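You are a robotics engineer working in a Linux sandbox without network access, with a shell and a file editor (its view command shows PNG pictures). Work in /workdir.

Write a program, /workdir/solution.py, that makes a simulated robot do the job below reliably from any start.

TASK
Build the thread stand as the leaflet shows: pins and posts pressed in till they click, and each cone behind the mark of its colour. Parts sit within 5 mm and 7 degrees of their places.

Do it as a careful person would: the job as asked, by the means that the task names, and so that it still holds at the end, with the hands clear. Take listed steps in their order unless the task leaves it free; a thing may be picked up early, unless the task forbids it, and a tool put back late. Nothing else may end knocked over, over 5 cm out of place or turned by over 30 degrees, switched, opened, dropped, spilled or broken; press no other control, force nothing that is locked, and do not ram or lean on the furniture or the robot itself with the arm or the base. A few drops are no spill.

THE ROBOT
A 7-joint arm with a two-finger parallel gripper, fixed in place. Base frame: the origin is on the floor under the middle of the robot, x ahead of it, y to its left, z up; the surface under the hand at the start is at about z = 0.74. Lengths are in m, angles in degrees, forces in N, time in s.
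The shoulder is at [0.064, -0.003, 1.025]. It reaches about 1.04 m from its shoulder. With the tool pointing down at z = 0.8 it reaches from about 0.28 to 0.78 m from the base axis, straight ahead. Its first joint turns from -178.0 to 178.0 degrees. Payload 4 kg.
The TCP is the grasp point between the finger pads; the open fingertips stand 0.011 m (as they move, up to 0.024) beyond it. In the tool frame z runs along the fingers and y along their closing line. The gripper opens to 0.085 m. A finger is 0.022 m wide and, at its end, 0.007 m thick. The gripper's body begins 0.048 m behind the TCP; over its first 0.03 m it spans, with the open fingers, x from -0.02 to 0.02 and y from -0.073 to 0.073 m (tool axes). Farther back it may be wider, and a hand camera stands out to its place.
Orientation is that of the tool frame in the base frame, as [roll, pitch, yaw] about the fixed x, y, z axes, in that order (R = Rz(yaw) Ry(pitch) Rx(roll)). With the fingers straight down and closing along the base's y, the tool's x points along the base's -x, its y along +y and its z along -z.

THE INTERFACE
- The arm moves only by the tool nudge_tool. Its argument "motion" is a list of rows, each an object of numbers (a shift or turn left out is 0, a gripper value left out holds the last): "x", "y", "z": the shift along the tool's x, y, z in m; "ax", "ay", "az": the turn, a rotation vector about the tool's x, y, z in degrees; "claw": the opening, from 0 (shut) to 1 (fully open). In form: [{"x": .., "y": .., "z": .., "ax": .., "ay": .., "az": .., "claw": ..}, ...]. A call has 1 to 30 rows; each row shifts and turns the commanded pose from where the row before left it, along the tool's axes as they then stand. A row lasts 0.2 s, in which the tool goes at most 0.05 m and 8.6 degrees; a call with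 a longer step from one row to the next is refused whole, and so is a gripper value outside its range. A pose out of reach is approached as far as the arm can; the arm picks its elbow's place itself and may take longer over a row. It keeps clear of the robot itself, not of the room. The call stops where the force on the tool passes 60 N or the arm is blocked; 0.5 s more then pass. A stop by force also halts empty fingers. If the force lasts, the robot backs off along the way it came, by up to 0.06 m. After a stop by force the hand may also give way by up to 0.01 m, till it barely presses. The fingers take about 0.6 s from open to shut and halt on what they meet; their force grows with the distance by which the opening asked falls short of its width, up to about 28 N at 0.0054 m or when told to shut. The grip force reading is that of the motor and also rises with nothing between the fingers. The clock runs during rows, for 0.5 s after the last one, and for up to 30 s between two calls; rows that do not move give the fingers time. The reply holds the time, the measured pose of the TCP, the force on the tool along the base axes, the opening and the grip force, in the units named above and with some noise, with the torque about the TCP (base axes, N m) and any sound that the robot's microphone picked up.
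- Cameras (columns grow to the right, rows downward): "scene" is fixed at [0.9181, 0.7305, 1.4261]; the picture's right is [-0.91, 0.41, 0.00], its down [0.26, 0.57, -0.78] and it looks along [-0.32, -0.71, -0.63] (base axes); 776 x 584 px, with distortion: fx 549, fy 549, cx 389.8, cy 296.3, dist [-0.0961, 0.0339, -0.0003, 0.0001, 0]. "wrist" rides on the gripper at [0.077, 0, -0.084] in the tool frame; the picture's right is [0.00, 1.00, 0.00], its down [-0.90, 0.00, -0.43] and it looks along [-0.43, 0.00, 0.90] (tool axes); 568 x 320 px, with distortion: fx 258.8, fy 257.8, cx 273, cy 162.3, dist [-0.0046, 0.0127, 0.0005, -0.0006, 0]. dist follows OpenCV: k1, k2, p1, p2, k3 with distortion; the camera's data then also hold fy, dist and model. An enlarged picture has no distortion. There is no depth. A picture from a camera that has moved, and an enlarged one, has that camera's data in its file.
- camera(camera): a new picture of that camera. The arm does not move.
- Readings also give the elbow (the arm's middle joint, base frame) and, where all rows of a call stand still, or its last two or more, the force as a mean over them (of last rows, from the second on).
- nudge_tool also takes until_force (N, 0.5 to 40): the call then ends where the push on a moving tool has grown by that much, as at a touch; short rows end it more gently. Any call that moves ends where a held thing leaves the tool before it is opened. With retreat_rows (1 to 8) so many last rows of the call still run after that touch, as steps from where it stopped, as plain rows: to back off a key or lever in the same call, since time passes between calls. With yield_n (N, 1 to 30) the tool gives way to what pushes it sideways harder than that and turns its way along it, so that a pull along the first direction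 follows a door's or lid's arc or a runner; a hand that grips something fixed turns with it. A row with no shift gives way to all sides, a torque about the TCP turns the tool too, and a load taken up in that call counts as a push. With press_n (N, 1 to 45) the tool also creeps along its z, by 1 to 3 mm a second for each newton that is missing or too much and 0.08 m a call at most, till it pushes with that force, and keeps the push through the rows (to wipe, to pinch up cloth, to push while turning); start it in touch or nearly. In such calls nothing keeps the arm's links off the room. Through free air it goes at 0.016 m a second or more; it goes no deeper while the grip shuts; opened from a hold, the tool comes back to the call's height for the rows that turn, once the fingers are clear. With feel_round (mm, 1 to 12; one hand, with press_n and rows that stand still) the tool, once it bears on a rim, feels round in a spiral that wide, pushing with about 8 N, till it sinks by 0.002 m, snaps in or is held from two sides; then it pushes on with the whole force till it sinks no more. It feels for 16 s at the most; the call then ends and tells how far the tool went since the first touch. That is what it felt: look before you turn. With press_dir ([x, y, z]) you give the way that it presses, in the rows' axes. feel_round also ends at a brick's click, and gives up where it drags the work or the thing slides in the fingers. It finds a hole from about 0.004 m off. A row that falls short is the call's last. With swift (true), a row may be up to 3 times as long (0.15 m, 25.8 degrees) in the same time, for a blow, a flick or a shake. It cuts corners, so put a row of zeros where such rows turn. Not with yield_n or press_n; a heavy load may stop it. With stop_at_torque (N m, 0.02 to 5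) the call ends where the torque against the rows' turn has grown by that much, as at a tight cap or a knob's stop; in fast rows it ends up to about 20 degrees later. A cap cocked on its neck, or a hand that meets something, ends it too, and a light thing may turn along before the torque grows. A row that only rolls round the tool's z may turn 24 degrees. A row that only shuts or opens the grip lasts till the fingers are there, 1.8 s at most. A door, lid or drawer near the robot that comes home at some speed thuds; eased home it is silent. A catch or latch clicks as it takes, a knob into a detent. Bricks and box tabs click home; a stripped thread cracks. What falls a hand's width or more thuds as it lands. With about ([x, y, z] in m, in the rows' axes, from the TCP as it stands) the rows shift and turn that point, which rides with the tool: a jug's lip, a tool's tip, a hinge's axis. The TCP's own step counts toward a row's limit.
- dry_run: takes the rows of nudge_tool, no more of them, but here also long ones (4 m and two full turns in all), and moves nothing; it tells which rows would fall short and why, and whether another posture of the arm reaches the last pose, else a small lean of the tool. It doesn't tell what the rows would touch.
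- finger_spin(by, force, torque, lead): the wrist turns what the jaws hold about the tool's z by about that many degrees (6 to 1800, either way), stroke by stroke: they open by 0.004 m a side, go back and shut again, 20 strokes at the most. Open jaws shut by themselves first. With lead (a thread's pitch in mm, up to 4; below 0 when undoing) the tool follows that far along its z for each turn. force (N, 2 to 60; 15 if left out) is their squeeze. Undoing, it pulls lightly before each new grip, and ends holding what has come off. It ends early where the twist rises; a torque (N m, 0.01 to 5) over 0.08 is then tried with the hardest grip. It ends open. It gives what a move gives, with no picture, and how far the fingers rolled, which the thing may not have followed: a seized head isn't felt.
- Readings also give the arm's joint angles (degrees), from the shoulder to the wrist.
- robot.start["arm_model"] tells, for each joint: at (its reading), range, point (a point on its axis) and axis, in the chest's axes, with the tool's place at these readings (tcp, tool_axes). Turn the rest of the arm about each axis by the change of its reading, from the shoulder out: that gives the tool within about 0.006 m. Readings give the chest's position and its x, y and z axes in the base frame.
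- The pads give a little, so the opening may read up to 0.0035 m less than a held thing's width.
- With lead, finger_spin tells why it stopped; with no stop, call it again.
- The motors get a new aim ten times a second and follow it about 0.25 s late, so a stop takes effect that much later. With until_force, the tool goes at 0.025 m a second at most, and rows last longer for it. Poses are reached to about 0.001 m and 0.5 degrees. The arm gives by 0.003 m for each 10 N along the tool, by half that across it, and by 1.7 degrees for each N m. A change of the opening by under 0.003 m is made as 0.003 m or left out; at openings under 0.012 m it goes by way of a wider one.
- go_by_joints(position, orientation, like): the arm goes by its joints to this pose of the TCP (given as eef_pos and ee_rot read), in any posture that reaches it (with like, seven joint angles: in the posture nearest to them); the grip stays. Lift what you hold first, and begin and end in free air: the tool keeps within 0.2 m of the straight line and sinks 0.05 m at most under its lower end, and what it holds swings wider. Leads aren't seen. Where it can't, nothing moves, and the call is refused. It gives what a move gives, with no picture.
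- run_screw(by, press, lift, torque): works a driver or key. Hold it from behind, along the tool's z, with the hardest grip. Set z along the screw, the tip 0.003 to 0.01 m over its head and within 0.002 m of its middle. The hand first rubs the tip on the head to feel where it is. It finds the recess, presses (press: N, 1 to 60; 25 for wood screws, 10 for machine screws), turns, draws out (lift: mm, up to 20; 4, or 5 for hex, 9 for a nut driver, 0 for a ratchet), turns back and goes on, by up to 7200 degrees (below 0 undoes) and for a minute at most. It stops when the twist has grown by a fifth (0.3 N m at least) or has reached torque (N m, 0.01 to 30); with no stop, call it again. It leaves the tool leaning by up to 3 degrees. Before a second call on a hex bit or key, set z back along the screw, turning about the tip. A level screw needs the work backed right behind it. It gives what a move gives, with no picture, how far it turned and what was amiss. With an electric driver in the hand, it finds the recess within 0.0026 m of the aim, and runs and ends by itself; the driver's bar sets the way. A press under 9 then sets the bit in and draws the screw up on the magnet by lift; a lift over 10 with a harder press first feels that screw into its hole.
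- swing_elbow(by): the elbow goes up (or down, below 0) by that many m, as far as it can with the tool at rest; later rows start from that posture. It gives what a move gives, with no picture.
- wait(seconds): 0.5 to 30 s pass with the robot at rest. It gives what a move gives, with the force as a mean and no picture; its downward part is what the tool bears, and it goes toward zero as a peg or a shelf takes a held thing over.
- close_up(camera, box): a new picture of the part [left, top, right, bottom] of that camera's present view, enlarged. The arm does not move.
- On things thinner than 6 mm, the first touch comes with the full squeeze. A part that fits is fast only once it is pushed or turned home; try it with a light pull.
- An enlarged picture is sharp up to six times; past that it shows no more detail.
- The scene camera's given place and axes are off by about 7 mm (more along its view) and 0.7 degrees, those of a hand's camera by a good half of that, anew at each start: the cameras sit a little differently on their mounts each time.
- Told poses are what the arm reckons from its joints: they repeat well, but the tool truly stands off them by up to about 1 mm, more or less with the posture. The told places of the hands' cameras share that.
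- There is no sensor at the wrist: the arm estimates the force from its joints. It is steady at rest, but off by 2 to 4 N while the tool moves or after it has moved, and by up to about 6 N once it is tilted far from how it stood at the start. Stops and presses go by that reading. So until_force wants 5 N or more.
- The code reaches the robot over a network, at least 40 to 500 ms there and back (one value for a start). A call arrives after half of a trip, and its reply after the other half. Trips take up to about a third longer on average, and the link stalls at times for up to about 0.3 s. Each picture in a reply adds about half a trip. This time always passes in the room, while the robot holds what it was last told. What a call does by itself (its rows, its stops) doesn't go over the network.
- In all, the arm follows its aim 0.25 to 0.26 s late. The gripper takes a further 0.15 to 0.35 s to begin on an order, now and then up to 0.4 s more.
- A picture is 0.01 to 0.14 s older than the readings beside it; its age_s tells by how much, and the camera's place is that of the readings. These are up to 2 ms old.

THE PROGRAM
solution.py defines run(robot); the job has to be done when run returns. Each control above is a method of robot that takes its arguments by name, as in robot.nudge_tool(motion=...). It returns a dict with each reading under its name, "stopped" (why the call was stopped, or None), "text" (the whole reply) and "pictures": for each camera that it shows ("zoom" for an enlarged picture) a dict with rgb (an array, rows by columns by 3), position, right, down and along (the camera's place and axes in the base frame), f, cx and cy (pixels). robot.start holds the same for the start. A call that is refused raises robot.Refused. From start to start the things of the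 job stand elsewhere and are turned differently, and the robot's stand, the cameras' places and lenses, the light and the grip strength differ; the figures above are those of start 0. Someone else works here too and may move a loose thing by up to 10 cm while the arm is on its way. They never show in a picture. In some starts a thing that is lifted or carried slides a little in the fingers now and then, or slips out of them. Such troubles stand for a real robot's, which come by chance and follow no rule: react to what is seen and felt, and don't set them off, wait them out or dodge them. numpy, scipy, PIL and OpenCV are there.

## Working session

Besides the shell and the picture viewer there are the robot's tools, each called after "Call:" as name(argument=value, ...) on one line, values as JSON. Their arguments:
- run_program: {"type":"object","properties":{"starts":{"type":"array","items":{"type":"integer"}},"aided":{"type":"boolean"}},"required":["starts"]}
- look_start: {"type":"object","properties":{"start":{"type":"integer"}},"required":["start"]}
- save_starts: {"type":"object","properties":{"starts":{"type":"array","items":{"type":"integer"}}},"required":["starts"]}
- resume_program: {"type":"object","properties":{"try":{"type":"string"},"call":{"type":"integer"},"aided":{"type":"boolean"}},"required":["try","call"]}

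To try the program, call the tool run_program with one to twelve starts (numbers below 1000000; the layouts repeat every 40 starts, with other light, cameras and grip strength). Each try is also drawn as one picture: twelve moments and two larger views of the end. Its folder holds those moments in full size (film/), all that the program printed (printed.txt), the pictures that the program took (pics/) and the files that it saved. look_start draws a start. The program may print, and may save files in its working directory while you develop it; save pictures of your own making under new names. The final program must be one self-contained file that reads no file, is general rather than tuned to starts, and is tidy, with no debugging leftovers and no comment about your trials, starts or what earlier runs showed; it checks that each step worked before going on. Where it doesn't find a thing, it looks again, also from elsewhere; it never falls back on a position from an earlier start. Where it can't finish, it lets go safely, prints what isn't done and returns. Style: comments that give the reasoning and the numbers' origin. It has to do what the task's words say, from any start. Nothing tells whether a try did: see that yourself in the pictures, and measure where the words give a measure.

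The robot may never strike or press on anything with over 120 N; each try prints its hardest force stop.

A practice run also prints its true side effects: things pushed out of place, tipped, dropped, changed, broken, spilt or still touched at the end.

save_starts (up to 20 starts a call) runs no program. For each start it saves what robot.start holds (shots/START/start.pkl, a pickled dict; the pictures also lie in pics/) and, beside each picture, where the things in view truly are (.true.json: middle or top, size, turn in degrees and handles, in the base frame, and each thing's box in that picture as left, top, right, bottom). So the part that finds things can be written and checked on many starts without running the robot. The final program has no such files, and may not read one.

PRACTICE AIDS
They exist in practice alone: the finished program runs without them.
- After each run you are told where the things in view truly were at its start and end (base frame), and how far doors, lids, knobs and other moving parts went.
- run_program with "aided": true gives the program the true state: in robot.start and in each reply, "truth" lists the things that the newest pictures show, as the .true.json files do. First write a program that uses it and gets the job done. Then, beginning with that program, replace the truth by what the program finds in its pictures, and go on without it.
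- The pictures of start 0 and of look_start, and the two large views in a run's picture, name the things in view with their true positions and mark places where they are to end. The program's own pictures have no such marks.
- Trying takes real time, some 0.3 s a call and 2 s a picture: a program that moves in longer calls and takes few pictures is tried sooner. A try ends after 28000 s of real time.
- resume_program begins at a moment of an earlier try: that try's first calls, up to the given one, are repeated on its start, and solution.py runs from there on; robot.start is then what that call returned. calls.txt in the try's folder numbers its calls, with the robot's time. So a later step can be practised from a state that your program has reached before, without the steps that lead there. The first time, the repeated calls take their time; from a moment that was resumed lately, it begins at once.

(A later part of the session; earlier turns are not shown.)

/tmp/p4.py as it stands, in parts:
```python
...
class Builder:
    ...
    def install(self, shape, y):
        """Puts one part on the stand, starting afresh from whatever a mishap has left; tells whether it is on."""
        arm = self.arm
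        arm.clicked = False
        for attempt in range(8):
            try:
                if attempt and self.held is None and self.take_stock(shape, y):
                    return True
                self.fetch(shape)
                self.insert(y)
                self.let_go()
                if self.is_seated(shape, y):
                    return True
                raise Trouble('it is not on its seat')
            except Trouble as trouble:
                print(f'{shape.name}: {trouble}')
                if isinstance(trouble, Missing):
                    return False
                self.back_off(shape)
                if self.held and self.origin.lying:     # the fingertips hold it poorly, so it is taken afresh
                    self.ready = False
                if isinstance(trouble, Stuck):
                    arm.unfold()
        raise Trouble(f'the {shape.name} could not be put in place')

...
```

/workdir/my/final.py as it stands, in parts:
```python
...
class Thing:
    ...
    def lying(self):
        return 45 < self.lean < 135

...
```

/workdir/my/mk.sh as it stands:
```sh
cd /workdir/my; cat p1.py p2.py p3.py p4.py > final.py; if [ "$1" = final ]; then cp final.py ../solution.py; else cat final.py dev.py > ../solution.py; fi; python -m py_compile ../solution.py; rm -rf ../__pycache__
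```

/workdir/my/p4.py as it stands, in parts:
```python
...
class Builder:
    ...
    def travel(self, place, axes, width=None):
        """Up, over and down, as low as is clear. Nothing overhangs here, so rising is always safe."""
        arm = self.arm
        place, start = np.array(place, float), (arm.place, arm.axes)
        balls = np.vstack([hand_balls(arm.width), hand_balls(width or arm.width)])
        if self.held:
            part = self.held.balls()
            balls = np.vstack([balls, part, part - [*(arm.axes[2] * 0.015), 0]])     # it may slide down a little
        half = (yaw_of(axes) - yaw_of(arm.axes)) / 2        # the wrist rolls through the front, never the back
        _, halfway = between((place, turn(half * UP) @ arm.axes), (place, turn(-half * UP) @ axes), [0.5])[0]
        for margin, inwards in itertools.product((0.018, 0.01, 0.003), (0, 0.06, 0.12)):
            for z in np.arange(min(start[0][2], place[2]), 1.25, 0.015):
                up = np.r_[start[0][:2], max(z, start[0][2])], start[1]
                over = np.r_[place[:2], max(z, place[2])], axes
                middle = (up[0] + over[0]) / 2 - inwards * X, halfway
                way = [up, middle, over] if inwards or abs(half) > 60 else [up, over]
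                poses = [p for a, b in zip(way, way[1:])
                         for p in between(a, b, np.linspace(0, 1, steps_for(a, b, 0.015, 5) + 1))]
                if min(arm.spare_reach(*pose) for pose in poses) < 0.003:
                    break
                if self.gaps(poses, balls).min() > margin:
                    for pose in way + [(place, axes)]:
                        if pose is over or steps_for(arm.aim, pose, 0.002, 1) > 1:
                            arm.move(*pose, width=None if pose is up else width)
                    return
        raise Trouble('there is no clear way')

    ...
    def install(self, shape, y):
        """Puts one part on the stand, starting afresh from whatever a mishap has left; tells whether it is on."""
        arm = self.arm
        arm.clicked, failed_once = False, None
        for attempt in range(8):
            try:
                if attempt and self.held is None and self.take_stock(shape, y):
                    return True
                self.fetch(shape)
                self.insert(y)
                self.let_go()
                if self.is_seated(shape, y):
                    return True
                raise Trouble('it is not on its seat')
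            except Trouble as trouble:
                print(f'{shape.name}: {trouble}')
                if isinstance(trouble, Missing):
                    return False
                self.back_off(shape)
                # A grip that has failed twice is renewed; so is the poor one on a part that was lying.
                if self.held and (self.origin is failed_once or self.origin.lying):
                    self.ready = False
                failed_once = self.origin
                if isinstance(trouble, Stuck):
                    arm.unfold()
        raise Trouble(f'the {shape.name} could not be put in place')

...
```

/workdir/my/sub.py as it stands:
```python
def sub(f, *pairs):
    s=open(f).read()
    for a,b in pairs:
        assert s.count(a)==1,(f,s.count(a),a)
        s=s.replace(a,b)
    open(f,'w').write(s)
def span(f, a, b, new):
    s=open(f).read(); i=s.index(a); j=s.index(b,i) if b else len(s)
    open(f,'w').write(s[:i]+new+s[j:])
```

```bash
cd /workdir/my; cat > ed25.py <<'E'
from sub import sub as _s, span
sub = lambda f,a,b: _s(f,(b,a))
sub('p4.py','''                if self.held and self.origin.lying:     # the fingertips hold it poorly, so it is taken afresh
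                    self.ready = False
''','''                # A grip that has failed twice is renewed; so is the poor one on a part that was lying.
                if self.held and (self.origin is failed_once or self.origin.lying):
                    self.ready = False
                failed_once = self.origin
''')
sub('p4.py','''        arm = self.arm
        arm.clicked = False
''','''        arm = self.arm
        arm.clicked, failed_once = False, None
''')
E
python ed25.py; sh mk.sh final; python smoke.py; diff bak7/final.py ../solution.py; awk 'length>120' ../solution.py | wc -l; grep -c "DEV ONLY\|_DROPS\|_CASES" ../solution.py; md5sum ../solution.py; mkdir -p bak8; cp p?.py final.py bak8/
```

```text
Stopped, because the base was not found. Not in place: everything.
961a962
> BESIDE = 0.018                  # this far from its hole, a rod has only plain deck around it
1538a1540
>             arm.move(arm.aim[0] - BESIDE * self.base.axes[:, 0])    # over the hole, its rim looks like the rod's foot
1560c1562
<         place, axes = self.pose_for(self.base.point([HOLE_ROW - 0.018, y, BASE.height]), arm.axes)
---
>         place, axes = self.pose_for(self.base.point([HOLE_ROW - BESIDE, y, BASE.height]), arm.axes)
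1564c1566
<             if not arm.move(place - 0.02 * UP, step=0.007, touch=5):
---
>             if not arm.move(place - 0.04 * UP, step=0.007, touch=5):        # a look can misjudge it by 28 mm
1648c1650
<             arm.move(place - 0.003 * UP, step=0.007, touch=6)
---
>             arm.move(place - 0.03 * UP, step=0.007, touch=6)
0
0
d1d578735607644b4a9299b709a79788  ../solution.py
```

Call:
run_program(starts=[236,237,238,239,240,241,242,243,244,245,246,247])

```text
start 236: the program ran to its end; ended at 606 s after 431 calls; force stops 0; side effects: none; picture: runs/045_start236/film.png
truly, at the start (base frame, m): thread stand base middle [0.75, -0.01, 0.751], turned 90.0 degrees; felted saucer middle [0.75, -0.225, 0.753], turned 90.0 degrees; cone holder middle [0.75, 0.247, 0.768], turned 90.0 degrees; red overlocker cone middle [0.66, 0.327, 0.803], turned 90.0 degrees; felted saucer middle [0.66, -0.225, 0.753], turned 90.0 degrees; cone holder middle [0.66, 0.247, 0.768], turned 90.0 degrees; yellow overlocker cone middle [0.57, 0.327, 0.803], turned 90.0 degrees; felted saucer middle [0.57, -0.225, 0.753], turned 90.0 degrees; cone holder middle [0.57, 0.247, 0.768], turned 90.0 degrees; blue overlocker cone middle [0.75, 0.327, 0.803], turned 90.0 degrees; thread guide middle [0.66, -0.365, 0.761], turned 180.0 degrees; spool pin middle [0.75, 0.187, 0.81], turned 90.0 degrees; spool pin middle [0.66, 0.187, 0.81], turned 90.0 degrees; spool pin middle [0.57, 0.187, 0.81], turned 90.0 degrees; tall post middle [0.69, -0.305, 0.864], turned 90.0 degrees; tall post middle [0.59, -0.305, 0.864], turned 90.0 degrees
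truly, at the end (base frame, m): thread stand base middle [0.688, -0.01, 0.751], turned 90.0 degrees; felted saucer middle [0.685, 0.069, 0.767], turned 105.0 degrees; red overlocker cone middle [0.685, -0.088, 0.828], turned 59.0 degrees; felted saucer middle [0.685, -0.011, 0.767], turned 105.0 degrees; cone holder middle [0.685, -0.009, 0.793], turned 60.0 degrees; yellow overlocker cone middle [0.685, -0.009, 0.828], turned 50.0 degrees; felted saucer middle [0.684, -0.088, 0.767], turned 140.0 degrees; blue overlocker cone middle [0.685, 0.067, 0.828], turned 40.0 degrees; thread guide middle [0.685, -0.01, 0.968], turned 90.0 degrees; spool pin middle [0.685, -0.01, 0.811], turned 75.0 degrees; spool pin middle [0.685, 0.068, 0.811], turned 75.0 degrees; spool pin middle [0.684, -0.088, 0.812], turned 75.0 degrees; tall post middle [0.684, -0.145, 0.865], turned 120.0 degrees; tall post middle [0.685, 0.125, 0.865], turned 120.0 degrees; thread stand leaflet middle [0.385, -0.01, 0.873], turned 90.0 degrees
The thread stand is built.

start 237: the program ran to its end; ended at 632 s after 432 calls; force stops 0; side effects: none; picture: runs/045_start237/film.png
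truly, at the start (base frame, m): thread stand base middle [0.75, -0.01, 0.751], turned 90.0 degrees; felted saucer middle [0.75, -0.225, 0.753], turned 90.0 degrees; cone holder middle [0.75, 0.247, 0.768], turned 90.0 degrees; red overlocker cone middle [0.66, 0.327, 0.803], turned 90.0 degrees; felted saucer middle [0.66, -0.225, 0.753], turned 90.0 degrees; cone holder middle [0.66, 0.247, 0.768], turned 90.0 degrees; yellow overlocker cone middle [0.57, 0.327, 0.803], turned 90.0 degrees; felted saucer middle [0.57, -0.225, 0.753], turned 90.0 degrees; cone holder middle [0.57, 0.247, 0.768], turned 90.0 degrees; blue overlocker cone middle [0.75, 0.327, 0.803], turned 90.0 degrees; thread guide middle [0.66, -0.365, 0.761], turned 180.0 degrees; spool pin middle [0.75, 0.187, 0.81], turned 90.0 degrees; spool pin middle [0.66, 0.187, 0.81], turned 90.0 degrees; spool pin middle [0.57, 0.187, 0.81], turned 90.0 degrees; tall post middle [0.69, -0.305, 0.864], turned 90.0 degrees; tall post middle [0.59, -0.305, 0.864], turned 90.0 degrees
truly, at the end (base frame, m): thread stand base middle [0.686, -0.01, 0.751], turned 90.0 degrees; felted saucer middle [0.681, 0.068, 0.767], turned 105.0 degrees; red overlocker cone middle [0.682, -0.087, 0.828], turned 60.0 degrees; felted saucer middle [0.683, -0.01, 0.767], turned 105.0 degrees; cone holder middle [0.683, -0.01, 0.793], turned 62.0 degrees; yellow overlocker cone middle [0.682, -0.01, 0.828], turned 50.0 degrees; felted saucer middle [0.682, -0.089, 0.767], turned 125.0 degrees; blue overlocker cone middle [0.682, 0.069, 0.828], turned 50.0 degrees; thread guide middle [0.682, -0.01, 0.968], turned 90.0 degrees; spool pin middle [0.683, -0.01, 0.811], turned 75.0 degrees; spool pin middle [0.682, 0.068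, 0.811], turned 75.0 degrees; spool pin middle [0.682, -0.088, 0.811], turned 75.0 degrees; tall post middle [0.681, -0.145, 0.865], turned 119.0 degrees; tall post middle [0.682, 0.125, 0.865], turned 120.0 degrees; thread stand leaflet middle [0.385, -0.01, 0.873], turned 90.0 degrees
The thread stand is built.

start 238: the program ran to its end; ended at 662 s after 427 calls; force stops 0; side effects: none; picture: runs/045_start238/film.png
truly, at the start (base frame, m): thread stand base middle [0.75, -0.01, 0.751], turned 90.0 degrees; felted saucer middle [0.75, -0.225, 0.753], turned 90.0 degrees; cone holder middle [0.75, 0.247, 0.768], turned 90.0 degrees; red overlocker cone middle [0.66, 0.327, 0.803], turned 90.0 degrees; felted saucer middle [0.66, -0.225, 0.753], turned 90.0 degrees; cone holder middle [0.66, 0.247, 0.768], turned 90.0 degrees; yellow overlocker cone middle [0.57, 0.327, 0.803], turned 90.0 degrees; felted saucer middle [0.57, -0.225, 0.753], turned 90.0 degrees; cone holder middle [0.57, 0.247, 0.768], turned 90.0 degrees; blue overlocker cone middle [0.75, 0.327, 0.803], turned 90.0 degrees; thread guide middle [0.66, -0.365, 0.761], turned 180.0 degrees; spool pin middle [0.75, 0.187, 0.81], turned 90.0 degrees; spool pin middle [0.66, 0.187, 0.81], turned 90.0 degrees; spool pin middle [0.57, 0.187, 0.81], turned 90.0 degrees; tall post middle [0.69, -0.305, 0.864], turned 90.0 degrees; tall post middle [0.59, -0.305, 0.864], turned 90.0 degrees
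truly, at the end (base frame, m): thread stand base middle [0.689, -0.011, 0.751], turned 90.0 degrees; felted saucer middle [0.685, 0.068, 0.767], turned 103.0 degrees; red overlocker cone middle [0.685, -0.09, 0.828], turned 60.0 degrees; felted saucer middle [0.685, -0.01, 0.767], turned 105.0 degrees; cone holder middle [0.684, -0.011, 0.793], turned 61.0 degrees; yellow overlocker cone middle [0.684, -0.011, 0.828], turned 51.0 degrees; felted saucer middle [0.685, -0.088, 0.767], turned 140.0 degrees; blue overlocker cone middle [0.684, 0.068, 0.828], turned 40.0 degrees; thread guide middle [0.685, -0.011, 0.968], turned 90.0 degrees; spool pin middle [0.684, -0.011, 0.811], turned 75.0 degrees; spool pin middle [0.685, 0.068, 0.811], turned 79.0 degrees; spool pin middle [0.685, -0.089, 0.811], turned 75.0 degrees; tall post middle [0.685, -0.146, 0.865], turned 120.0 degrees; tall post middle [0.685, 0.124, 0.865], turned 120.0 degrees; thread stand leaflet middle [0.385, -0.01, 0.873], turned 90.0 degrees
The thread stand is built.

start 239: the program ran to its end; ended at 627 s after 421 calls; force stops 0; side effects: none; picture: runs/045_start239/film.png
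truly, at the start (base frame, m): thread stand base middle [0.75, -0.01, 0.751], turned 90.0 degrees; felted saucer middle [0.75, -0.225, 0.753], turned 90.0 degrees; cone holder middle [0.75, 0.247, 0.768], turned 90.0 degrees; red overlocker cone middle [0.66, 0.327, 0.803], turned 90.0 degrees; felted saucer middle [0.66, -0.225, 0.753], turned 90.0 degrees; cone holder middle [0.66, 0.247, 0.768], turned 90.0 degrees; yellow overlocker cone middle [0.57, 0.327, 0.803], turned 90.0 degrees; felted saucer middle [0.57, -0.225, 0.753], turned 90.0 degrees; cone holder middle [0.57, 0.247, 0.768], turned 90.0 degrees; blue overlocker cone middle [0.75, 0.327, 0.803], turned 90.0 degrees; thread guide middle [0.66, -0.365, 0.761], turned 180.0 degrees; spool pin middle [0.75, 0.187, 0.81], turned 90.0 degrees; spool pin middle [0.66, 0.187, 0.81], turned 90.0 degrees; spool pin middle [0.57, 0.187, 0.81], turned 90.0 degrees; tall post middle [0.69, -0.305, 0.864], turned 90.0 degrees; tall post middle [0.59, -0.305, 0.864], turned 90.0 degrees
truly, at the end (base frame, m): thread stand base middle [0.69, -0.01, 0.751], turned 90.0 degrees; felted saucer middle [0.686, 0.068, 0.767], turned 105.0 degrees; red overlocker cone middle [0.685, -0.09, 0.828], turned 60.0 degrees; felted saucer middle [0.687, -0.01, 0.767], turned 105.0 degrees; cone holder middle [0.687, -0.011, 0.793], turned 60.0 degrees; yellow overlocker cone middle [0.687, -0.011, 0.828], turned 49.0 degrees; felted saucer middle [0.686, -0.088, 0.767], turned 125.0 degrees; blue overlocker cone middle [0.688, 0.068, 0.828], turned 40.0 degrees; thread guide middle [0.686, -0.01, 0.968], turned 89.0 degrees; spool pin middle [0.687, -0.01, 0.811], turned 75.0 degrees; spool pin middle [0.687, 0.068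, 0.811], turned 75.0 degrees; spool pin middle [0.685, -0.089, 0.811], turned 75.0 degrees; tall post middle [0.685, -0.145, 0.865], turned 120.0 degrees; tall post middle [0.687, 0.125, 0.865], turned 120.0 degrees; thread stand leaflet middle [0.385, -0.01, 0.873], turned 90.0 degrees
The thread stand is built.

start 240: the program ran to its end; ended at 685 s after 442 calls; force stops 0; side effects: none; picture: runs/045_start240/film.png
truly, at the start (base frame, m): thread stand base middle [0.75, -0.01, 0.751], turned 90.0 degrees; felted saucer middle [0.75, -0.225, 0.753], turned 90.0 degrees; cone holder middle [0.75, 0.247, 0.768], turned 90.0 degrees; red overlocker cone middle [0.66, 0.327, 0.803], turned 90.0 degrees; felted saucer middle [0.66, -0.225, 0.753], turned 90.0 degrees; cone holder middle [0.66, 0.247, 0.768], turned 90.0 degrees; yellow overlocker cone middle [0.57, 0.327, 0.803], turned 90.0 degrees; felted saucer middle [0.57, -0.225, 0.753], turned 90.0 degrees; cone holder middle [0.57, 0.247, 0.768], turned 90.0 degrees; blue overlocker cone middle [0.75, 0.327, 0.803], turned 90.0 degrees; thread guide middle [0.66, -0.365, 0.761], turned 180.0 degrees; spool pin middle [0.75, 0.187, 0.81], turned 90.0 degrees; spool pin middle [0.66, 0.187, 0.81], turned 90.0 degrees; spool pin middle [0.57, 0.187, 0.81], turned 90.0 degrees; tall post middle [0.69, -0.305, 0.864], turned 90.0 degrees; tall post middle [0.59, -0.305, 0.864], turned 90.0 degrees
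truly, at the end (base frame, m): thread stand base middle [0.688, -0.01, 0.751], turned 90.0 degrees; felted saucer middle [0.685, 0.068, 0.767], turned 105.0 degrees; red overlocker cone middle [0.684, -0.087, 0.828], turned 60.0 degrees; felted saucer middle [0.685, -0.009, 0.767], turned 105.0 degrees; cone holder middle [0.685, -0.01, 0.793], turned 60.0 degrees; yellow overlocker cone middle [0.684, -0.01, 0.828], turned 50.0 degrees; felted saucer middle [0.685, -0.088, 0.767], turned 140.0 degrees; blue overlocker cone middle [0.684, 0.068, 0.828], turned 40.0 degrees; thread guide middle [0.685, -0.01, 0.968], turned 90.0 degrees; spool pin middle [0.685, -0.01, 0.811], turned 75.0 degrees; spool pin middle [0.685, 0.068, 0.811], turned 75.0 degrees; spool pin middle [0.684, -0.088, 0.811], turned 75.0 degrees; tall post middle [0.684, -0.145, 0.865], turned 120.0 degrees; tall post middle [0.685, 0.125, 0.865], turned 113.0 degrees; thread stand leaflet middle [0.389, 0.02, 0.873], turned 90.0 degrees
holder: it slipped out of the fingers
The thread stand is built.

start 241: the program ran to its end; ended at 598 s after 333 calls; force stops 0; side effects: none; picture: runs/045_start241/film.png
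truly, at the start (base frame, m): thread stand base middle [0.75, -0.01, 0.751], turned 90.0 degrees; felted saucer middle [0.75, -0.225, 0.753], turned 90.0 degrees; cone holder middle [0.75, 0.247, 0.768], turned 90.0 degrees; red overlocker cone middle [0.66, 0.327, 0.803], turned 90.0 degrees; felted saucer middle [0.66, -0.225, 0.753], turned 90.0 degrees; cone holder middle [0.66, 0.247, 0.768], turned 90.0 degrees; yellow overlocker cone middle [0.57, 0.327, 0.803], turned 90.0 degrees; felted saucer middle [0.57, -0.225, 0.753], turned 90.0 degrees; cone holder middle [0.57, 0.247, 0.768], turned 90.0 degrees; blue overlocker cone middle [0.75, 0.327, 0.803], turned 90.0 degrees; thread guide middle [0.66, -0.365, 0.761], turned 180.0 degrees; spool pin middle [0.75, 0.187, 0.81], turned 90.0 degrees; spool pin middle [0.66, 0.187, 0.81], turned 90.0 degrees; spool pin middle [0.57, 0.187, 0.81], turned 90.0 degrees; tall post middle [0.69, -0.305, 0.864], turned 90.0 degrees; tall post middle [0.59, -0.305, 0.864], turned 90.0 degrees
truly, at the end (base frame, m): thread stand base middle [0.685, -0.01, 0.751], turned 90.0 degrees; felted saucer middle [0.75, -0.225, 0.753], turned 90.0 degrees; cone holder middle [0.75, 0.247, 0.768], turned 90.0 degrees; red overlocker cone middle [0.66, 0.327, 0.803], turned 90.0 degrees; felted saucer middle [0.66, -0.225, 0.753], turned 90.0 degrees; cone holder middle [0.66, 0.247, 0.768], turned 90.0 degrees; yellow overlocker cone middle [0.57, 0.327, 0.803], turned 90.0 degrees; felted saucer middle [0.57, -0.225, 0.753], turned 90.0 degrees; cone holder middle [0.57, 0.247, 0.768], turned 90.0 degrees; blue overlocker cone middle [0.75, 0.327, 0.803], turned 90.0 degrees; thread guide middle [0.66, -0.365, 0.761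], turned 180.0 degrees; spool pin middle [0.681, -0.01, 0.81], turned 74.0 degrees; spool pin middle [0.681, 0.068, 0.811], turned 75.0 degrees; spool pin middle [1.055, -0.263, 0.744], turned -34.0 degrees; tall post middle [0.69, -0.305, 0.864], turned 90.0 degrees; tall post middle [0.59, -0.305, 0.864], turned 90.0 degrees
pin: it slipped out of the fingers
pin: it slipped out of the fingers
pin: none was found
Stopped, because the pin is not to be had. Not in place: pin, saucer, saucer, saucer, holder, holder, holder, red cone, yellow cone, blue cone, post, post, guide.

start 242: the program ran to its end; ended at 667 s after 446 calls; force stops 0; side effects: none; picture: runs/045_start242/film.png
truly, at the start (base frame, m): thread stand base middle [0.75, -0.01, 0.751], turned 90.0 degrees; felted saucer middle [0.75, -0.225, 0.753], turned 90.0 degrees; cone holder middle [0.75, 0.247, 0.768], turned 90.0 degrees; red overlocker cone middle [0.66, 0.327, 0.803], turned 90.0 degrees; felted saucer middle [0.66, -0.225, 0.753], turned 90.0 degrees; cone holder middle [0.66, 0.247, 0.768], turned 90.0 degrees; yellow overlocker cone middle [0.57, 0.327, 0.803], turned 90.0 degrees; felted saucer middle [0.57, -0.225, 0.753], turned 90.0 degrees; cone holder middle [0.57, 0.247, 0.768], turned 90.0 degrees; blue overlocker cone middle [0.75, 0.327, 0.803], turned 90.0 degrees; thread guide middle [0.66, -0.365, 0.761], turned 180.0 degrees; spool pin middle [0.75, 0.187, 0.81], turned 90.0 degrees; spool pin middle [0.66, 0.187, 0.81], turned 90.0 degrees; spool pin middle [0.57, 0.187, 0.81], turned 90.0 degrees; tall post middle [0.69, -0.305, 0.864], turned 90.0 degrees; tall post middle [0.59, -0.305, 0.864], turned 90.0 degrees
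truly, at the end (base frame, m): thread stand base middle [0.689, -0.01, 0.751], turned 90.0 degrees; felted saucer middle [0.685, 0.069, 0.767], turned 105.0 degrees; red overlocker cone middle [0.686, -0.088, 0.828], turned 60.0 degrees; felted saucer middle [0.686, -0.01, 0.767], turned 105.0 degrees; cone holder middle [0.686, -0.011, 0.793], turned 73.0 degrees; yellow overlocker cone middle [0.686, -0.011, 0.828], turned 50.0 degrees; felted saucer middle [0.686, -0.088, 0.767], turned 140.0 degrees; blue overlocker cone middle [0.684, 0.069, 0.828], turned 40.0 degrees; thread guide middle [0.685, -0.01, 0.968], turned 90.0 degrees; spool pin middle [0.686, -0.01, 0.811], turned 75.0 degrees; spool pin middle [0.685, 0.069, 0.811], turned 75.0 degrees; spool pin middle [0.686, -0.088, 0.811], turned 75.0 degrees; tall post middle [0.685, -0.145, 0.865], turned 120.0 degrees; tall post middle [0.686, 0.125, 0.865], turned 125.0 degrees; thread stand leaflet middle [0.394, 0.035, 0.873], turned 91.0 degrees
holder: it slipped out of the fingers
The thread stand is built.

start 243: the program ran to its end; ended at 711 s after 426 calls; force stops 0; side effects: none; picture: runs/045_start243/film.png
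truly, at the start (base frame, m): thread stand base middle [0.75, -0.01, 0.751], turned 90.0 degrees; felted saucer middle [0.75, -0.225, 0.753], turned 90.0 degrees; cone holder middle [0.75, 0.247, 0.768], turned 90.0 degrees; red overlocker cone middle [0.66, 0.327, 0.803], turned 90.0 degrees; felted saucer middle [0.66, -0.225, 0.753], turned 90.0 degrees; cone holder middle [0.66, 0.247, 0.768], turned 90.0 degrees; yellow overlocker cone middle [0.57, 0.327, 0.803], turned 90.0 degrees; felted saucer middle [0.57, -0.225, 0.753], turned 90.0 degrees; cone holder middle [0.57, 0.247, 0.768], turned 90.0 degrees; blue overlocker cone middle [0.75, 0.327, 0.803], turned 90.0 degrees; thread guide middle [0.66, -0.365, 0.761], turned 180.0 degrees; spool pin middle [0.75, 0.187, 0.81], turned 90.0 degrees; spool pin middle [0.66, 0.187, 0.81], turned 90.0 degrees; spool pin middle [0.57, 0.187, 0.81], turned 90.0 degrees; tall post middle [0.69, -0.305, 0.864], turned 90.0 degrees; tall post middle [0.59, -0.305, 0.864], turned 90.0 degrees
truly, at the end (base frame, m): thread stand base middle [0.689, -0.01, 0.751], turned 89.0 degrees; felted saucer middle [0.687, 0.068, 0.767], turned 105.0 degrees; red overlocker cone middle [0.684, -0.087, 0.828], turned 59.0 degrees; felted saucer middle [0.685, -0.01, 0.767], turned 105.0 degrees; cone holder middle [0.685, -0.011, 0.793], turned 60.0 degrees; yellow overlocker cone middle [0.685, -0.011, 0.828], turned 50.0 degrees; felted saucer middle [0.685, -0.088, 0.767], turned 140.0 degrees; blue overlocker cone middle [0.687, 0.068, 0.828], turned 50.0 degrees; thread guide middle [0.686, -0.01, 0.968], turned 90.0 degrees; spool pin middle [0.685, -0.01, 0.811], turned 75.0 degrees; spool pin middle [0.687, 0.068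, 0.811], turned 75.0 degrees; spool pin middle [0.684, -0.088, 0.811], turned 75.0 degrees; tall post middle [0.684, -0.145, 0.865], turned 120.0 degrees; tall post middle [0.687, 0.125, 0.865], turned 120.0 degrees; thread stand leaflet middle [0.388, -0.091, 0.873], turned 90.0 degrees
The thread stand is built.

start 244: the program ran to its end; ended at 673 s after 432 calls; force stops 0; side effects: none; picture: runs/045_start244/film.png
truly, at the start (base frame, m): thread stand base middle [0.75, -0.01, 0.751], turned 90.0 degrees; felted saucer middle [0.75, -0.225, 0.753], turned 90.0 degrees; cone holder middle [0.75, 0.247, 0.768], turned 90.0 degrees; red overlocker cone middle [0.66, 0.327, 0.803], turned 90.0 degrees; felted saucer middle [0.66, -0.225, 0.753], turned 90.0 degrees; cone holder middle [0.66, 0.247, 0.768], turned 90.0 degrees; yellow overlocker cone middle [0.57, 0.327, 0.803], turned 90.0 degrees; felted saucer middle [0.57, -0.225, 0.753], turned 90.0 degrees; cone holder middle [0.57, 0.247, 0.768], turned 90.0 degrees; blue overlocker cone middle [0.75, 0.327, 0.803], turned 90.0 degrees; thread guide middle [0.66, -0.365, 0.761], turned 180.0 degrees; spool pin middle [0.75, 0.187, 0.81], turned 90.0 degrees; spool pin middle [0.66, 0.187, 0.81], turned 90.0 degrees; spool pin middle [0.57, 0.187, 0.81], turned 90.0 degrees; tall post middle [0.69, -0.305, 0.864], turned 90.0 degrees; tall post middle [0.59, -0.305, 0.864], turned 90.0 degrees
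truly, at the end (base frame, m): thread stand base middle [0.686, -0.01, 0.751], turned 90.0 degrees; felted saucer middle [0.682, 0.068, 0.767], turned 105.0 degrees; red overlocker cone middle [0.681, -0.087, 0.828], turned 60.0 degrees; felted saucer middle [0.681, -0.01, 0.767], turned 105.0 degrees; cone holder middle [0.683, -0.011, 0.793], turned 61.0 degrees; yellow overlocker cone middle [0.683, -0.011, 0.828], turned 50.0 degrees; felted saucer middle [0.682, -0.087, 0.767], turned 125.0 degrees; blue overlocker cone middle [0.682, 0.067, 0.828], turned 40.0 degrees; thread guide middle [0.682, -0.01, 0.968], turned 90.0 degrees; spool pin middle [0.682, -0.011, 0.812], turned 75.0 degrees; spool pin middle [0.683, 0.068, 0.811], turned 75.0 degrees; spool pin middle [0.681, -0.088, 0.811], turned 75.0 degrees; tall post middle [0.682, -0.145, 0.865], turned 120.0 degrees; tall post middle [0.683, 0.125, 0.865], turned 120.0 degrees; thread stand leaflet middle [0.385, -0.006, 0.873], turned 90.0 degrees
The thread stand is built.

start 245: the program ran to its end; ended at 326 s after 225 calls; force stops 0; side effects: none; picture: runs/045_start245/film.png
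truly, at the start (base frame, m): thread stand base middle [0.75, -0.01, 0.751], turned 90.0 degrees; felted saucer middle [0.75, -0.225, 0.753], turned 90.0 degrees; cone holder middle [0.75, 0.247, 0.768], turned 90.0 degrees; red overlocker cone middle [0.66, 0.327, 0.803], turned 90.0 degrees; felted saucer middle [0.66, -0.225, 0.753], turned 90.0 degrees; cone holder middle [0.66, 0.247, 0.768], turned 90.0 degrees; yellow overlocker cone middle [0.57, 0.327, 0.803], turned 90.0 degrees; felted saucer middle [0.57, -0.225, 0.753], turned 90.0 degrees; cone holder middle [0.57, 0.247, 0.768], turned 90.0 degrees; blue overlocker cone middle [0.75, 0.327, 0.803], turned 90.0 degrees; thread guide middle [0.66, -0.365, 0.761], turned 180.0 degrees; spool pin middle [0.75, 0.187, 0.81], turned 90.0 degrees; spool pin middle [0.66, 0.187, 0.81], turned 90.0 degrees; spool pin middle [0.57, 0.187, 0.81], turned 90.0 degrees; tall post middle [0.69, -0.305, 0.864], turned 90.0 degrees; tall post middle [0.59, -0.305, 0.864], turned 90.0 degrees
truly, at the end (base frame, m): thread stand base middle [0.685, -0.01, 0.751], turned 90.0 degrees; felted saucer middle [0.736, -0.294, 0.753], turned 88.0 degrees; cone holder middle [0.75, 0.247, 0.768], turned 90.0 degrees; red overlocker cone middle [0.66, 0.327, 0.803], turned 90.0 degrees; felted saucer middle [0.682, 0.067, 0.767], turned 105.0 degrees; cone holder middle [0.66, 0.247, 0.768], turned 90.0 degrees; yellow overlocker cone middle [0.57, 0.327, 0.803], turned 90.0 degrees; felted saucer middle [0.681, -0.01, 0.767], turned 120.0 degrees; cone holder middle [0.57, 0.247, 0.768], turned 90.0 degrees; blue overlocker cone middle [0.75, 0.327, 0.803], turned 90.0 degrees; thread guide middle [0.66, -0.365, 0.761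], turned 180.0 degrees; spool pin middle [0.682, 0.068, 0.811], turned 75.0 degrees; spool pin middle [0.682, -0.01, 0.811], turned 75.0 degrees; spool pin middle [0.681, -0.088, 0.812], turned 75.0 degrees; tall post middle [0.694, -0.298, 0.864], turned 91.0 degrees; tall post middle [0.59, -0.305, 0.864], turned 90.0 degrees
saucer: the fingers did not close on it
saucer: there is no room to put it down
saucer: there is no room to put it down
saucer: there is no room to put it down
saucer: there is no room to put it down
saucer: there is no room to put it down
saucer: there is no room to put it down
saucer: there is no room to put it down
saucer: there is no room to put it down
Stopped, because the saucer could not be put in place. Not in place: saucer, holder, holder, holder, red cone, yellow cone, blue cone, post, post, guide.

start 246: the program ran to its end; ended at 622 s after 429 calls; force stops 0; side effects: none; picture: runs/045_start246/film.png
truly, at the start (base frame, m): thread stand base middle [0.761, -0.007, 0.751], turned 88.0 degrees; felted saucer middle [0.75, -0.225, 0.753], turned 90.0 degrees; cone holder middle [0.75, 0.247, 0.768], turned 90.0 degrees; red overlocker cone middle [0.66, 0.327, 0.803], turned 90.0 degrees; felted saucer middle [0.66, -0.225, 0.753], turned 90.0 degrees; cone holder middle [0.66, 0.247, 0.768], turned 90.0 degrees; yellow overlocker cone middle [0.57, 0.327, 0.803], turned 90.0 degrees; felted saucer middle [0.57, -0.225, 0.753], turned 90.0 degrees; cone holder middle [0.57, 0.247, 0.768], turned 90.0 degrees; blue overlocker cone middle [0.75, 0.327, 0.803], turned 90.0 degrees; thread guide middle [0.66, -0.365, 0.761], turned 180.0 degrees; spool pin middle [0.75, 0.187, 0.81], turned 90.0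 degrees; spool pin middle [0.66, 0.187, 0.81], turned 90.0 degrees; spool pin middle [0.57, 0.187, 0.81], turned 90.0 degrees; tall post middle [0.69, -0.305, 0.864], turned 90.0 degrees; tall post middle [0.59, -0.305, 0.864], turned 90.0 degrees
truly, at the end (base frame, m): thread stand base middle [0.688, -0.007, 0.751], turned 90.0 degrees; felted saucer middle [0.683, 0.071, 0.767], turned 105.0 degrees; red overlocker cone middle [0.683, -0.084, 0.828], turned 60.0 degrees; felted saucer middle [0.685, -0.007, 0.767], turned 105.0 degrees; cone holder middle [0.685, -0.006, 0.793], turned 58.0 degrees; yellow overlocker cone middle [0.685, -0.006, 0.828], turned 41.0 degrees; felted saucer middle [0.685, -0.084, 0.767], turned 125.0 degrees; blue overlocker cone middle [0.685, 0.072, 0.828], turned 39.0 degrees; thread guide middle [0.684, -0.007, 0.968], turned 90.0 degrees; spool pin middle [0.684, -0.006, 0.811], turned 75.0 degrees; spool pin middle [0.685, 0.071, 0.811], turned 75.0 degrees; spool pin middle [0.684, -0.084, 0.811], turned 74.0 degrees; tall post middle [0.684, -0.142, 0.865], turned 120.0 degrees; tall post middle [0.684, 0.128, 0.865], turned 120.0 degrees; thread stand leaflet middle [0.385, -0.01, 0.873], turned 90.0 degrees
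The thread stand is built.

start 247: the program ran to its end; ended at 1501 s after 813 calls; force stops 0; side effects: none; picture: runs/045_start247/film.png
truly, at the start (base frame, m): thread stand base middle [0.75, -0.01, 0.751], turned 90.0 degrees; felted saucer middle [0.75, -0.225, 0.753], turned 90.0 degrees; cone holder middle [0.749, 0.254, 0.768], turned 92.0 degrees; red overlocker cone middle [0.656, 0.332, 0.803], turned 92.0 degrees; felted saucer middle [0.66, -0.225, 0.753], turned 90.0 degrees; cone holder middle [0.659, 0.252, 0.768], turned 92.0 degrees; yellow overlocker cone middle [0.566, 0.329, 0.803], turned 92.0 degrees; felted saucer middle [0.57, -0.225, 0.753], turned 90.0 degrees; cone holder middle [0.569, 0.249, 0.768], turned 92.0 degrees; blue overlocker cone middle [0.746, 0.334, 0.803], turned 92.0 degrees; thread guide middle [0.66, -0.365, 0.761], turned 180.0 degrees; spool pin middle [0.751, 0.194, 0.81], turned 92.0 degrees; spool pin middle [0.661, 0.192, 0.81], turned 92.0 degrees; spool pin middle [0.571, 0.189, 0.81], turned 92.0 degrees; tall post middle [0.69, -0.305, 0.864], turned 90.0 degrees; tall post middle [0.59, -0.305, 0.864], turned 90.0 degrees
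truly, at the end (base frame, m): thread stand base middle [0.686, -0.01, 0.751], turned 90.0 degrees; felted saucer middle [0.682, 0.069, 0.767], turned 105.0 degrees; red overlocker cone middle [0.681, -0.089, 0.828], turned 62.0 degrees; felted saucer middle [0.681, -0.01, 0.767], turned 105.0 degrees; cone holder middle [0.682, -0.011, 0.793], turned 63.0 degrees; yellow overlocker cone middle [0.683, -0.011, 0.828], turned 52.0 degrees; felted saucer middle [0.682, -0.088, 0.767], turned 140.0 degrees; blue overlocker cone middle [0.681, 0.067, 0.828], turned 47.0 degrees; thread guide middle [0.681, -0.01, 0.968], turned 90.0 degrees; spool pin middle [0.682, -0.01, 0.811], turned 75.0 degrees; spool pin middle [0.682, -0.088, 0.812], turned 77.0 degrees; spool pin middle [0.682, 0.068, 0.811], turned 77.0 degrees; tall post middle [0.681, -0.145, 0.865], turned 120.0 degrees; tall post middle [0.682, 0.125, 0.865], turned 120.0 degrees; thread stand leaflet middle [0.385, -0.01, 0.873], turned 90.0 degrees
The thread stand is built.
```

```bash
cd /workdir/my; md5sum ../solution.py; wc -l p1.py p2.py p3.py p4.py; cat p3.py
```

```text
d1d578735607644b4a9299b709a79788  ../solution.py
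  409 p1.py
  323 p2.py
  191 p3.py
  774 p4.py
 1697 total


# ---------------------------------------------------------------- the arm

class Trouble(Exception):
    """A step did not go as planned."""


class Stuck(Trouble):
    """The arm did not get where it was sent."""


class Missing(Trouble):
    """No part of the kind is to be had."""


OPEN = 0.085


def fingertip(width):
    """How far the fingertips stand beyond the TCP: they swing on 57 mm links, from 24 mm shut to 11 mm open."""
    return 0.0245 - 0.0571 + np.sqrt(0.0571 ** 2 - (width / 2 - 0.005) ** 2)


def hand_balls(width):
    """The hand as balls (place in the tool frame, radius), from the task's figures and pictures of it."""
    tip, y, balls = fingertip(width), width / 2, []

    def add(start, end, radius, count):
        balls.extend([*p, radius] for p in np.linspace(start, end, count))

    for side in (1, -1):
        for x in (0.007, -0.007):
            add([x, side * (y + 0.004), tip - 0.004], [x, side * (y + 0.004), tip - 0.036], 0.004, 6)    # pad
            add([x, side * (y + 0.023), tip - 0.046],
                [x, side * (0.046 + 0.23 * width), -0.07 - 0.2 * width], 0.008, 6)                      # outer link
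            add([1.7 * x, side * (y + 0.008), tip - 0.046], [1.7 * x, side * 0.013, -0.075], 0.008, 6)   # inner link
        add([0, side * (y + 0.007), tip - 0.012], [0, side * (y + 0.012), tip - 0.04], 0.007, 4)        # finger
    add([0, -0.022, -0.068], [0, 0.022, -0.068], 0.02, 3)           # palm
    add([0, 0, -0.098], [0, 0, -0.135], 0.04, 3)                    # body
    add([0, 0, -0.16], [0, 0, -0.28], 0.046, 5)                     # wrist
    add([0, 0, -0.31], [0, 0, -0.31], 0.07, 1)
    add([0.085, 0, -0.099], [0.085, 0, -0.099], 0.023, 1)           # camera and its bracket
    add([0.05, 0, -0.105], [0.065, 0, -0.105], 0.011, 2)
    add([0.055, -0.03, -0.155], [0.055, 0.03, -0.155], 0.02, 4)
    add([-0.048, 0, -0.088], [-0.048, 0, -0.102], 0.02, 2)          # plug
    return np.array(balls)


def between(start, end, shares):
    """Poses on the straight way between two poses (place, axes)."""
    spin = turn_vector(start[1].T @ end[1])
    return [(start[0] + (end[0] - start[0]) * s, start[1] @ turn(spin * s)) for s in shares]


def steps_for(start, end, step, degrees):
    return int(max(length(end[0] - start[0]) / step, length(turn_vector(start[1].T @ end[1])) / degrees)) + 1


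class Arm:
    """Moves to poses in the base frame and takes pictures."""

    def __init__(self, robot):
        self.robot = robot
        self.holding = self.clicked = False
        self.mount, self.white = np.zeros(6), np.ones(3)
        self.read(robot.start)
        self.aim = self.place, self.axes
        self.lens = self.picture()
        self.lens_on_tool = self.axes.T @ (self.lens.eye - self.place), self.axes.T @ self.lens.axes
        model = robot.start['arm_model']
        root, shoulder, elbow, wrist = np.array(model['point'])[[0, 1, 3, 5]]
        self.shoulder = np.array(robot.start['chest position']) + root + (shoulder - root) * UP
        self.upper_arm, self.forearm = length(elbow - shoulder), length(wrist - elbow)
        self.arm_length = self.upper_arm + self.forearm
        self.hand_length = length(wrist - model['tcp'])

    def call(self, control, **arguments):
        try:
            return getattr(self.robot, control)(**arguments)
        except self.robot.Refused as refusal:
            raise Trouble(f'{control} was refused: {refusal}') from None

    def read(self, reply):
        self.place = np.array(reply['eef_pos'])
        self.axes = Rotation.from_euler('xyz', reply['ee_rot'], degrees=True).as_matrix()
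        self.force, self.width, self.joints = np.array(reply['contact_force']), reply['width'], reply['joint angles']
        self.clicked |= any(word in row for row in reply['text'].splitlines() if row.startswith('heard')
                            for word in ('snap', 'click'))

    def spare_reach(self, place, axes):
        return self.arm_length - length(place - self.hand_length * axes[:, 2] - self.shoulder)

    def forearm_balls(self, place, axes):
        """The forearm as balls, from the wrist on, with the elbow straight up."""
        wrist = place - self.hand_length * axes[:, 2]
        span, back = length(self.shoulder - wrist), unit(self.shoulder - wrist)
        cosine = np.clip((span ** 2 + self.forearm ** 2 - self.upper_arm ** 2) / (2 * span * self.forearm), -1, 1)
        towards = cosine * back + np.sqrt(1 - cosine ** 2) * unit(UP - back[2] * back)
        return np.c_[wrist + np.outer([0.08, 0.14, 0.2], towards), np.full(3, 0.05)]

    def joints_allow(self, place, axes):
        """The wrist bends by 117 degrees and rolls by 175 at most; some of both is kept in hand."""
        near, _, far = self.forearm_balls(place, axes)[:, :3]
        return (unit(near - far) @ axes[:, 2] > np.cos(np.radians(105))
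                and abs(wrapped(yaw_of(axes) - bearing(place))) < 140)

    def move(self, place, axes=None, step=0.04, width=None, touch=None, loaded=False):
        """Goes straight to the pose. With `touch` (N) it stops at a touch and tells whether there was one."""
        goal = np.array(place, float), self.aim[1] if axes is None else axes
        count = int(1.5 * steps_for(self.aim, goal, step, 7) + 0.5)     # easing makes the middle rows 1.5 times longer
        shares = np.linspace(0, 1, count + 1)
        poses = between(self.aim, goal, shares if touch else shares ** 2 * (3 - 2 * shares))
        rows = []
        for (p0, a0), (p1, a1) in zip(poses, poses[1:]):
            values = map(float, [*(a0.T @ (p1 - p0)), *turn_vector(a0.T @ a1)])
            rows.append(dict(zip(('x', 'y', 'z', 'ax', 'ay', 'az'), values)))
            if width is not None:
                rows[-1]['claw'] = min(width / OPEN, 1.0)
        for first in range(0, count, 30):
            reply = self.call('nudge_tool', motion=rows[first:first + 30], **({'until_force': touch} if touch else {}))
            self.read(reply)
            if reply['stopped']:
                break
        stopped = reply['stopped']
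        if stopped:
            self.aim = self.place, self.axes
        elif loaded:
            self.aim = goal
        else:
            # Rows are relative, so the aim is reckoned; in free air the readings take out its drift.
            self.aim = between(goal, (self.place, self.axes), [0.4])[0]
        if self.holding and (self.width < self.holding - 0.006 or 'left the tool' in (stopped or '')):
            self.holding = False
            raise Trouble('it slipped out of the fingers')
        if not (touch or loaded) and (stopped or length(self.place - goal[0]) > 0.008):
            self.aim = self.place, self.axes
            raise Stuck('the arm did not get there: ' + (stopped or 'it fell short'))
        return bool(stopped)

    def settle(self, place, axes):
        """Goes to the pose and takes up the half millimetre by which the arm stops short."""
        self.move(place, axes, step=0.015)
        for _ in range(3):
            if length((place - self.place)[:2]) < 0.0003 and length(turn_vector(axes.T @ self.axes)) < 0.2:
                break
            self.aim = self.place, self.axes
            self.move(place, axes, loaded=True)

    def grip(self, width):
        self.holding = False
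        for _ in range(3):      # a stop by force halts the fingers too
            reply = self.call('nudge_tool', motion=[{'claw': min(width / OPEN, 1.0)}])
            self.read(reply)
            if not reply['stopped']:
                return
            self.aim = self.place, self.axes
        raise Trouble('the fingers are blocked')

    def unfold(self):
        """From any starting posture to one with the elbow up and every joint mid-range, high over the table."""
        z = 1.25 if self.holding else 1.15
        self.move([*self.place[:2], max(self.place[2], z)], width=None if self.holding else OPEN, loaded=True)
        angles = Rotation.from_matrix(hand(0, 25)).as_euler('xyz', degrees=True)
        self.read(self.call('go_by_joints', position=[0.58, 0, z], orientation=list(angles),
                            like=[0, 15, 0, 80, 0, 60, 0]))
        self.aim = self.place, self.axes

    def raise_elbow(self):
        self.read(self.call('swing_elbow', by=0.2))

    def picture(self, box=None):
        if box is None:
            data = self.call('camera', camera='wrist')['pictures']['wrist']
        else:
            data = self.call('close_up', camera='wrist', box=[int(round(v)) for v in box])['pictures']['zoom']
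        picture, balls = Picture(data, self.mount, self.white), hand_balls(self.width)
        picture.blockers = np.c_[self.place + balls[:, :3] @ self.axes.T, balls[:, 3]]
        return picture

    def close_up(self, points, margin):
        """An enlarged picture that shows these points and `margin` around them."""
        self.lens.told = self.place + self.axes @ self.lens_on_tool[0], self.axes @ self.lens_on_tool[1]
        self.lens.remount(self.mount)
        points = np.atleast_2d(points)
        uv, pad = self.lens.pixel(points), margin * self.lens.scale(points)[:, None]
        size = np.array(self.lens.rgb.shape[1::-1])
        low, high = np.clip((uv - pad).min(0), 0, size), np.clip((uv + pad).max(0), 0, size)
        half = size / 2 * np.clip(((high - low) / size).max(), 1 / 6, 1)        # sharp up to six times
        middle = np.clip((low + high) / 2, half, size - half)
        return self.picture([*(middle - half), *(middle + half)])
```

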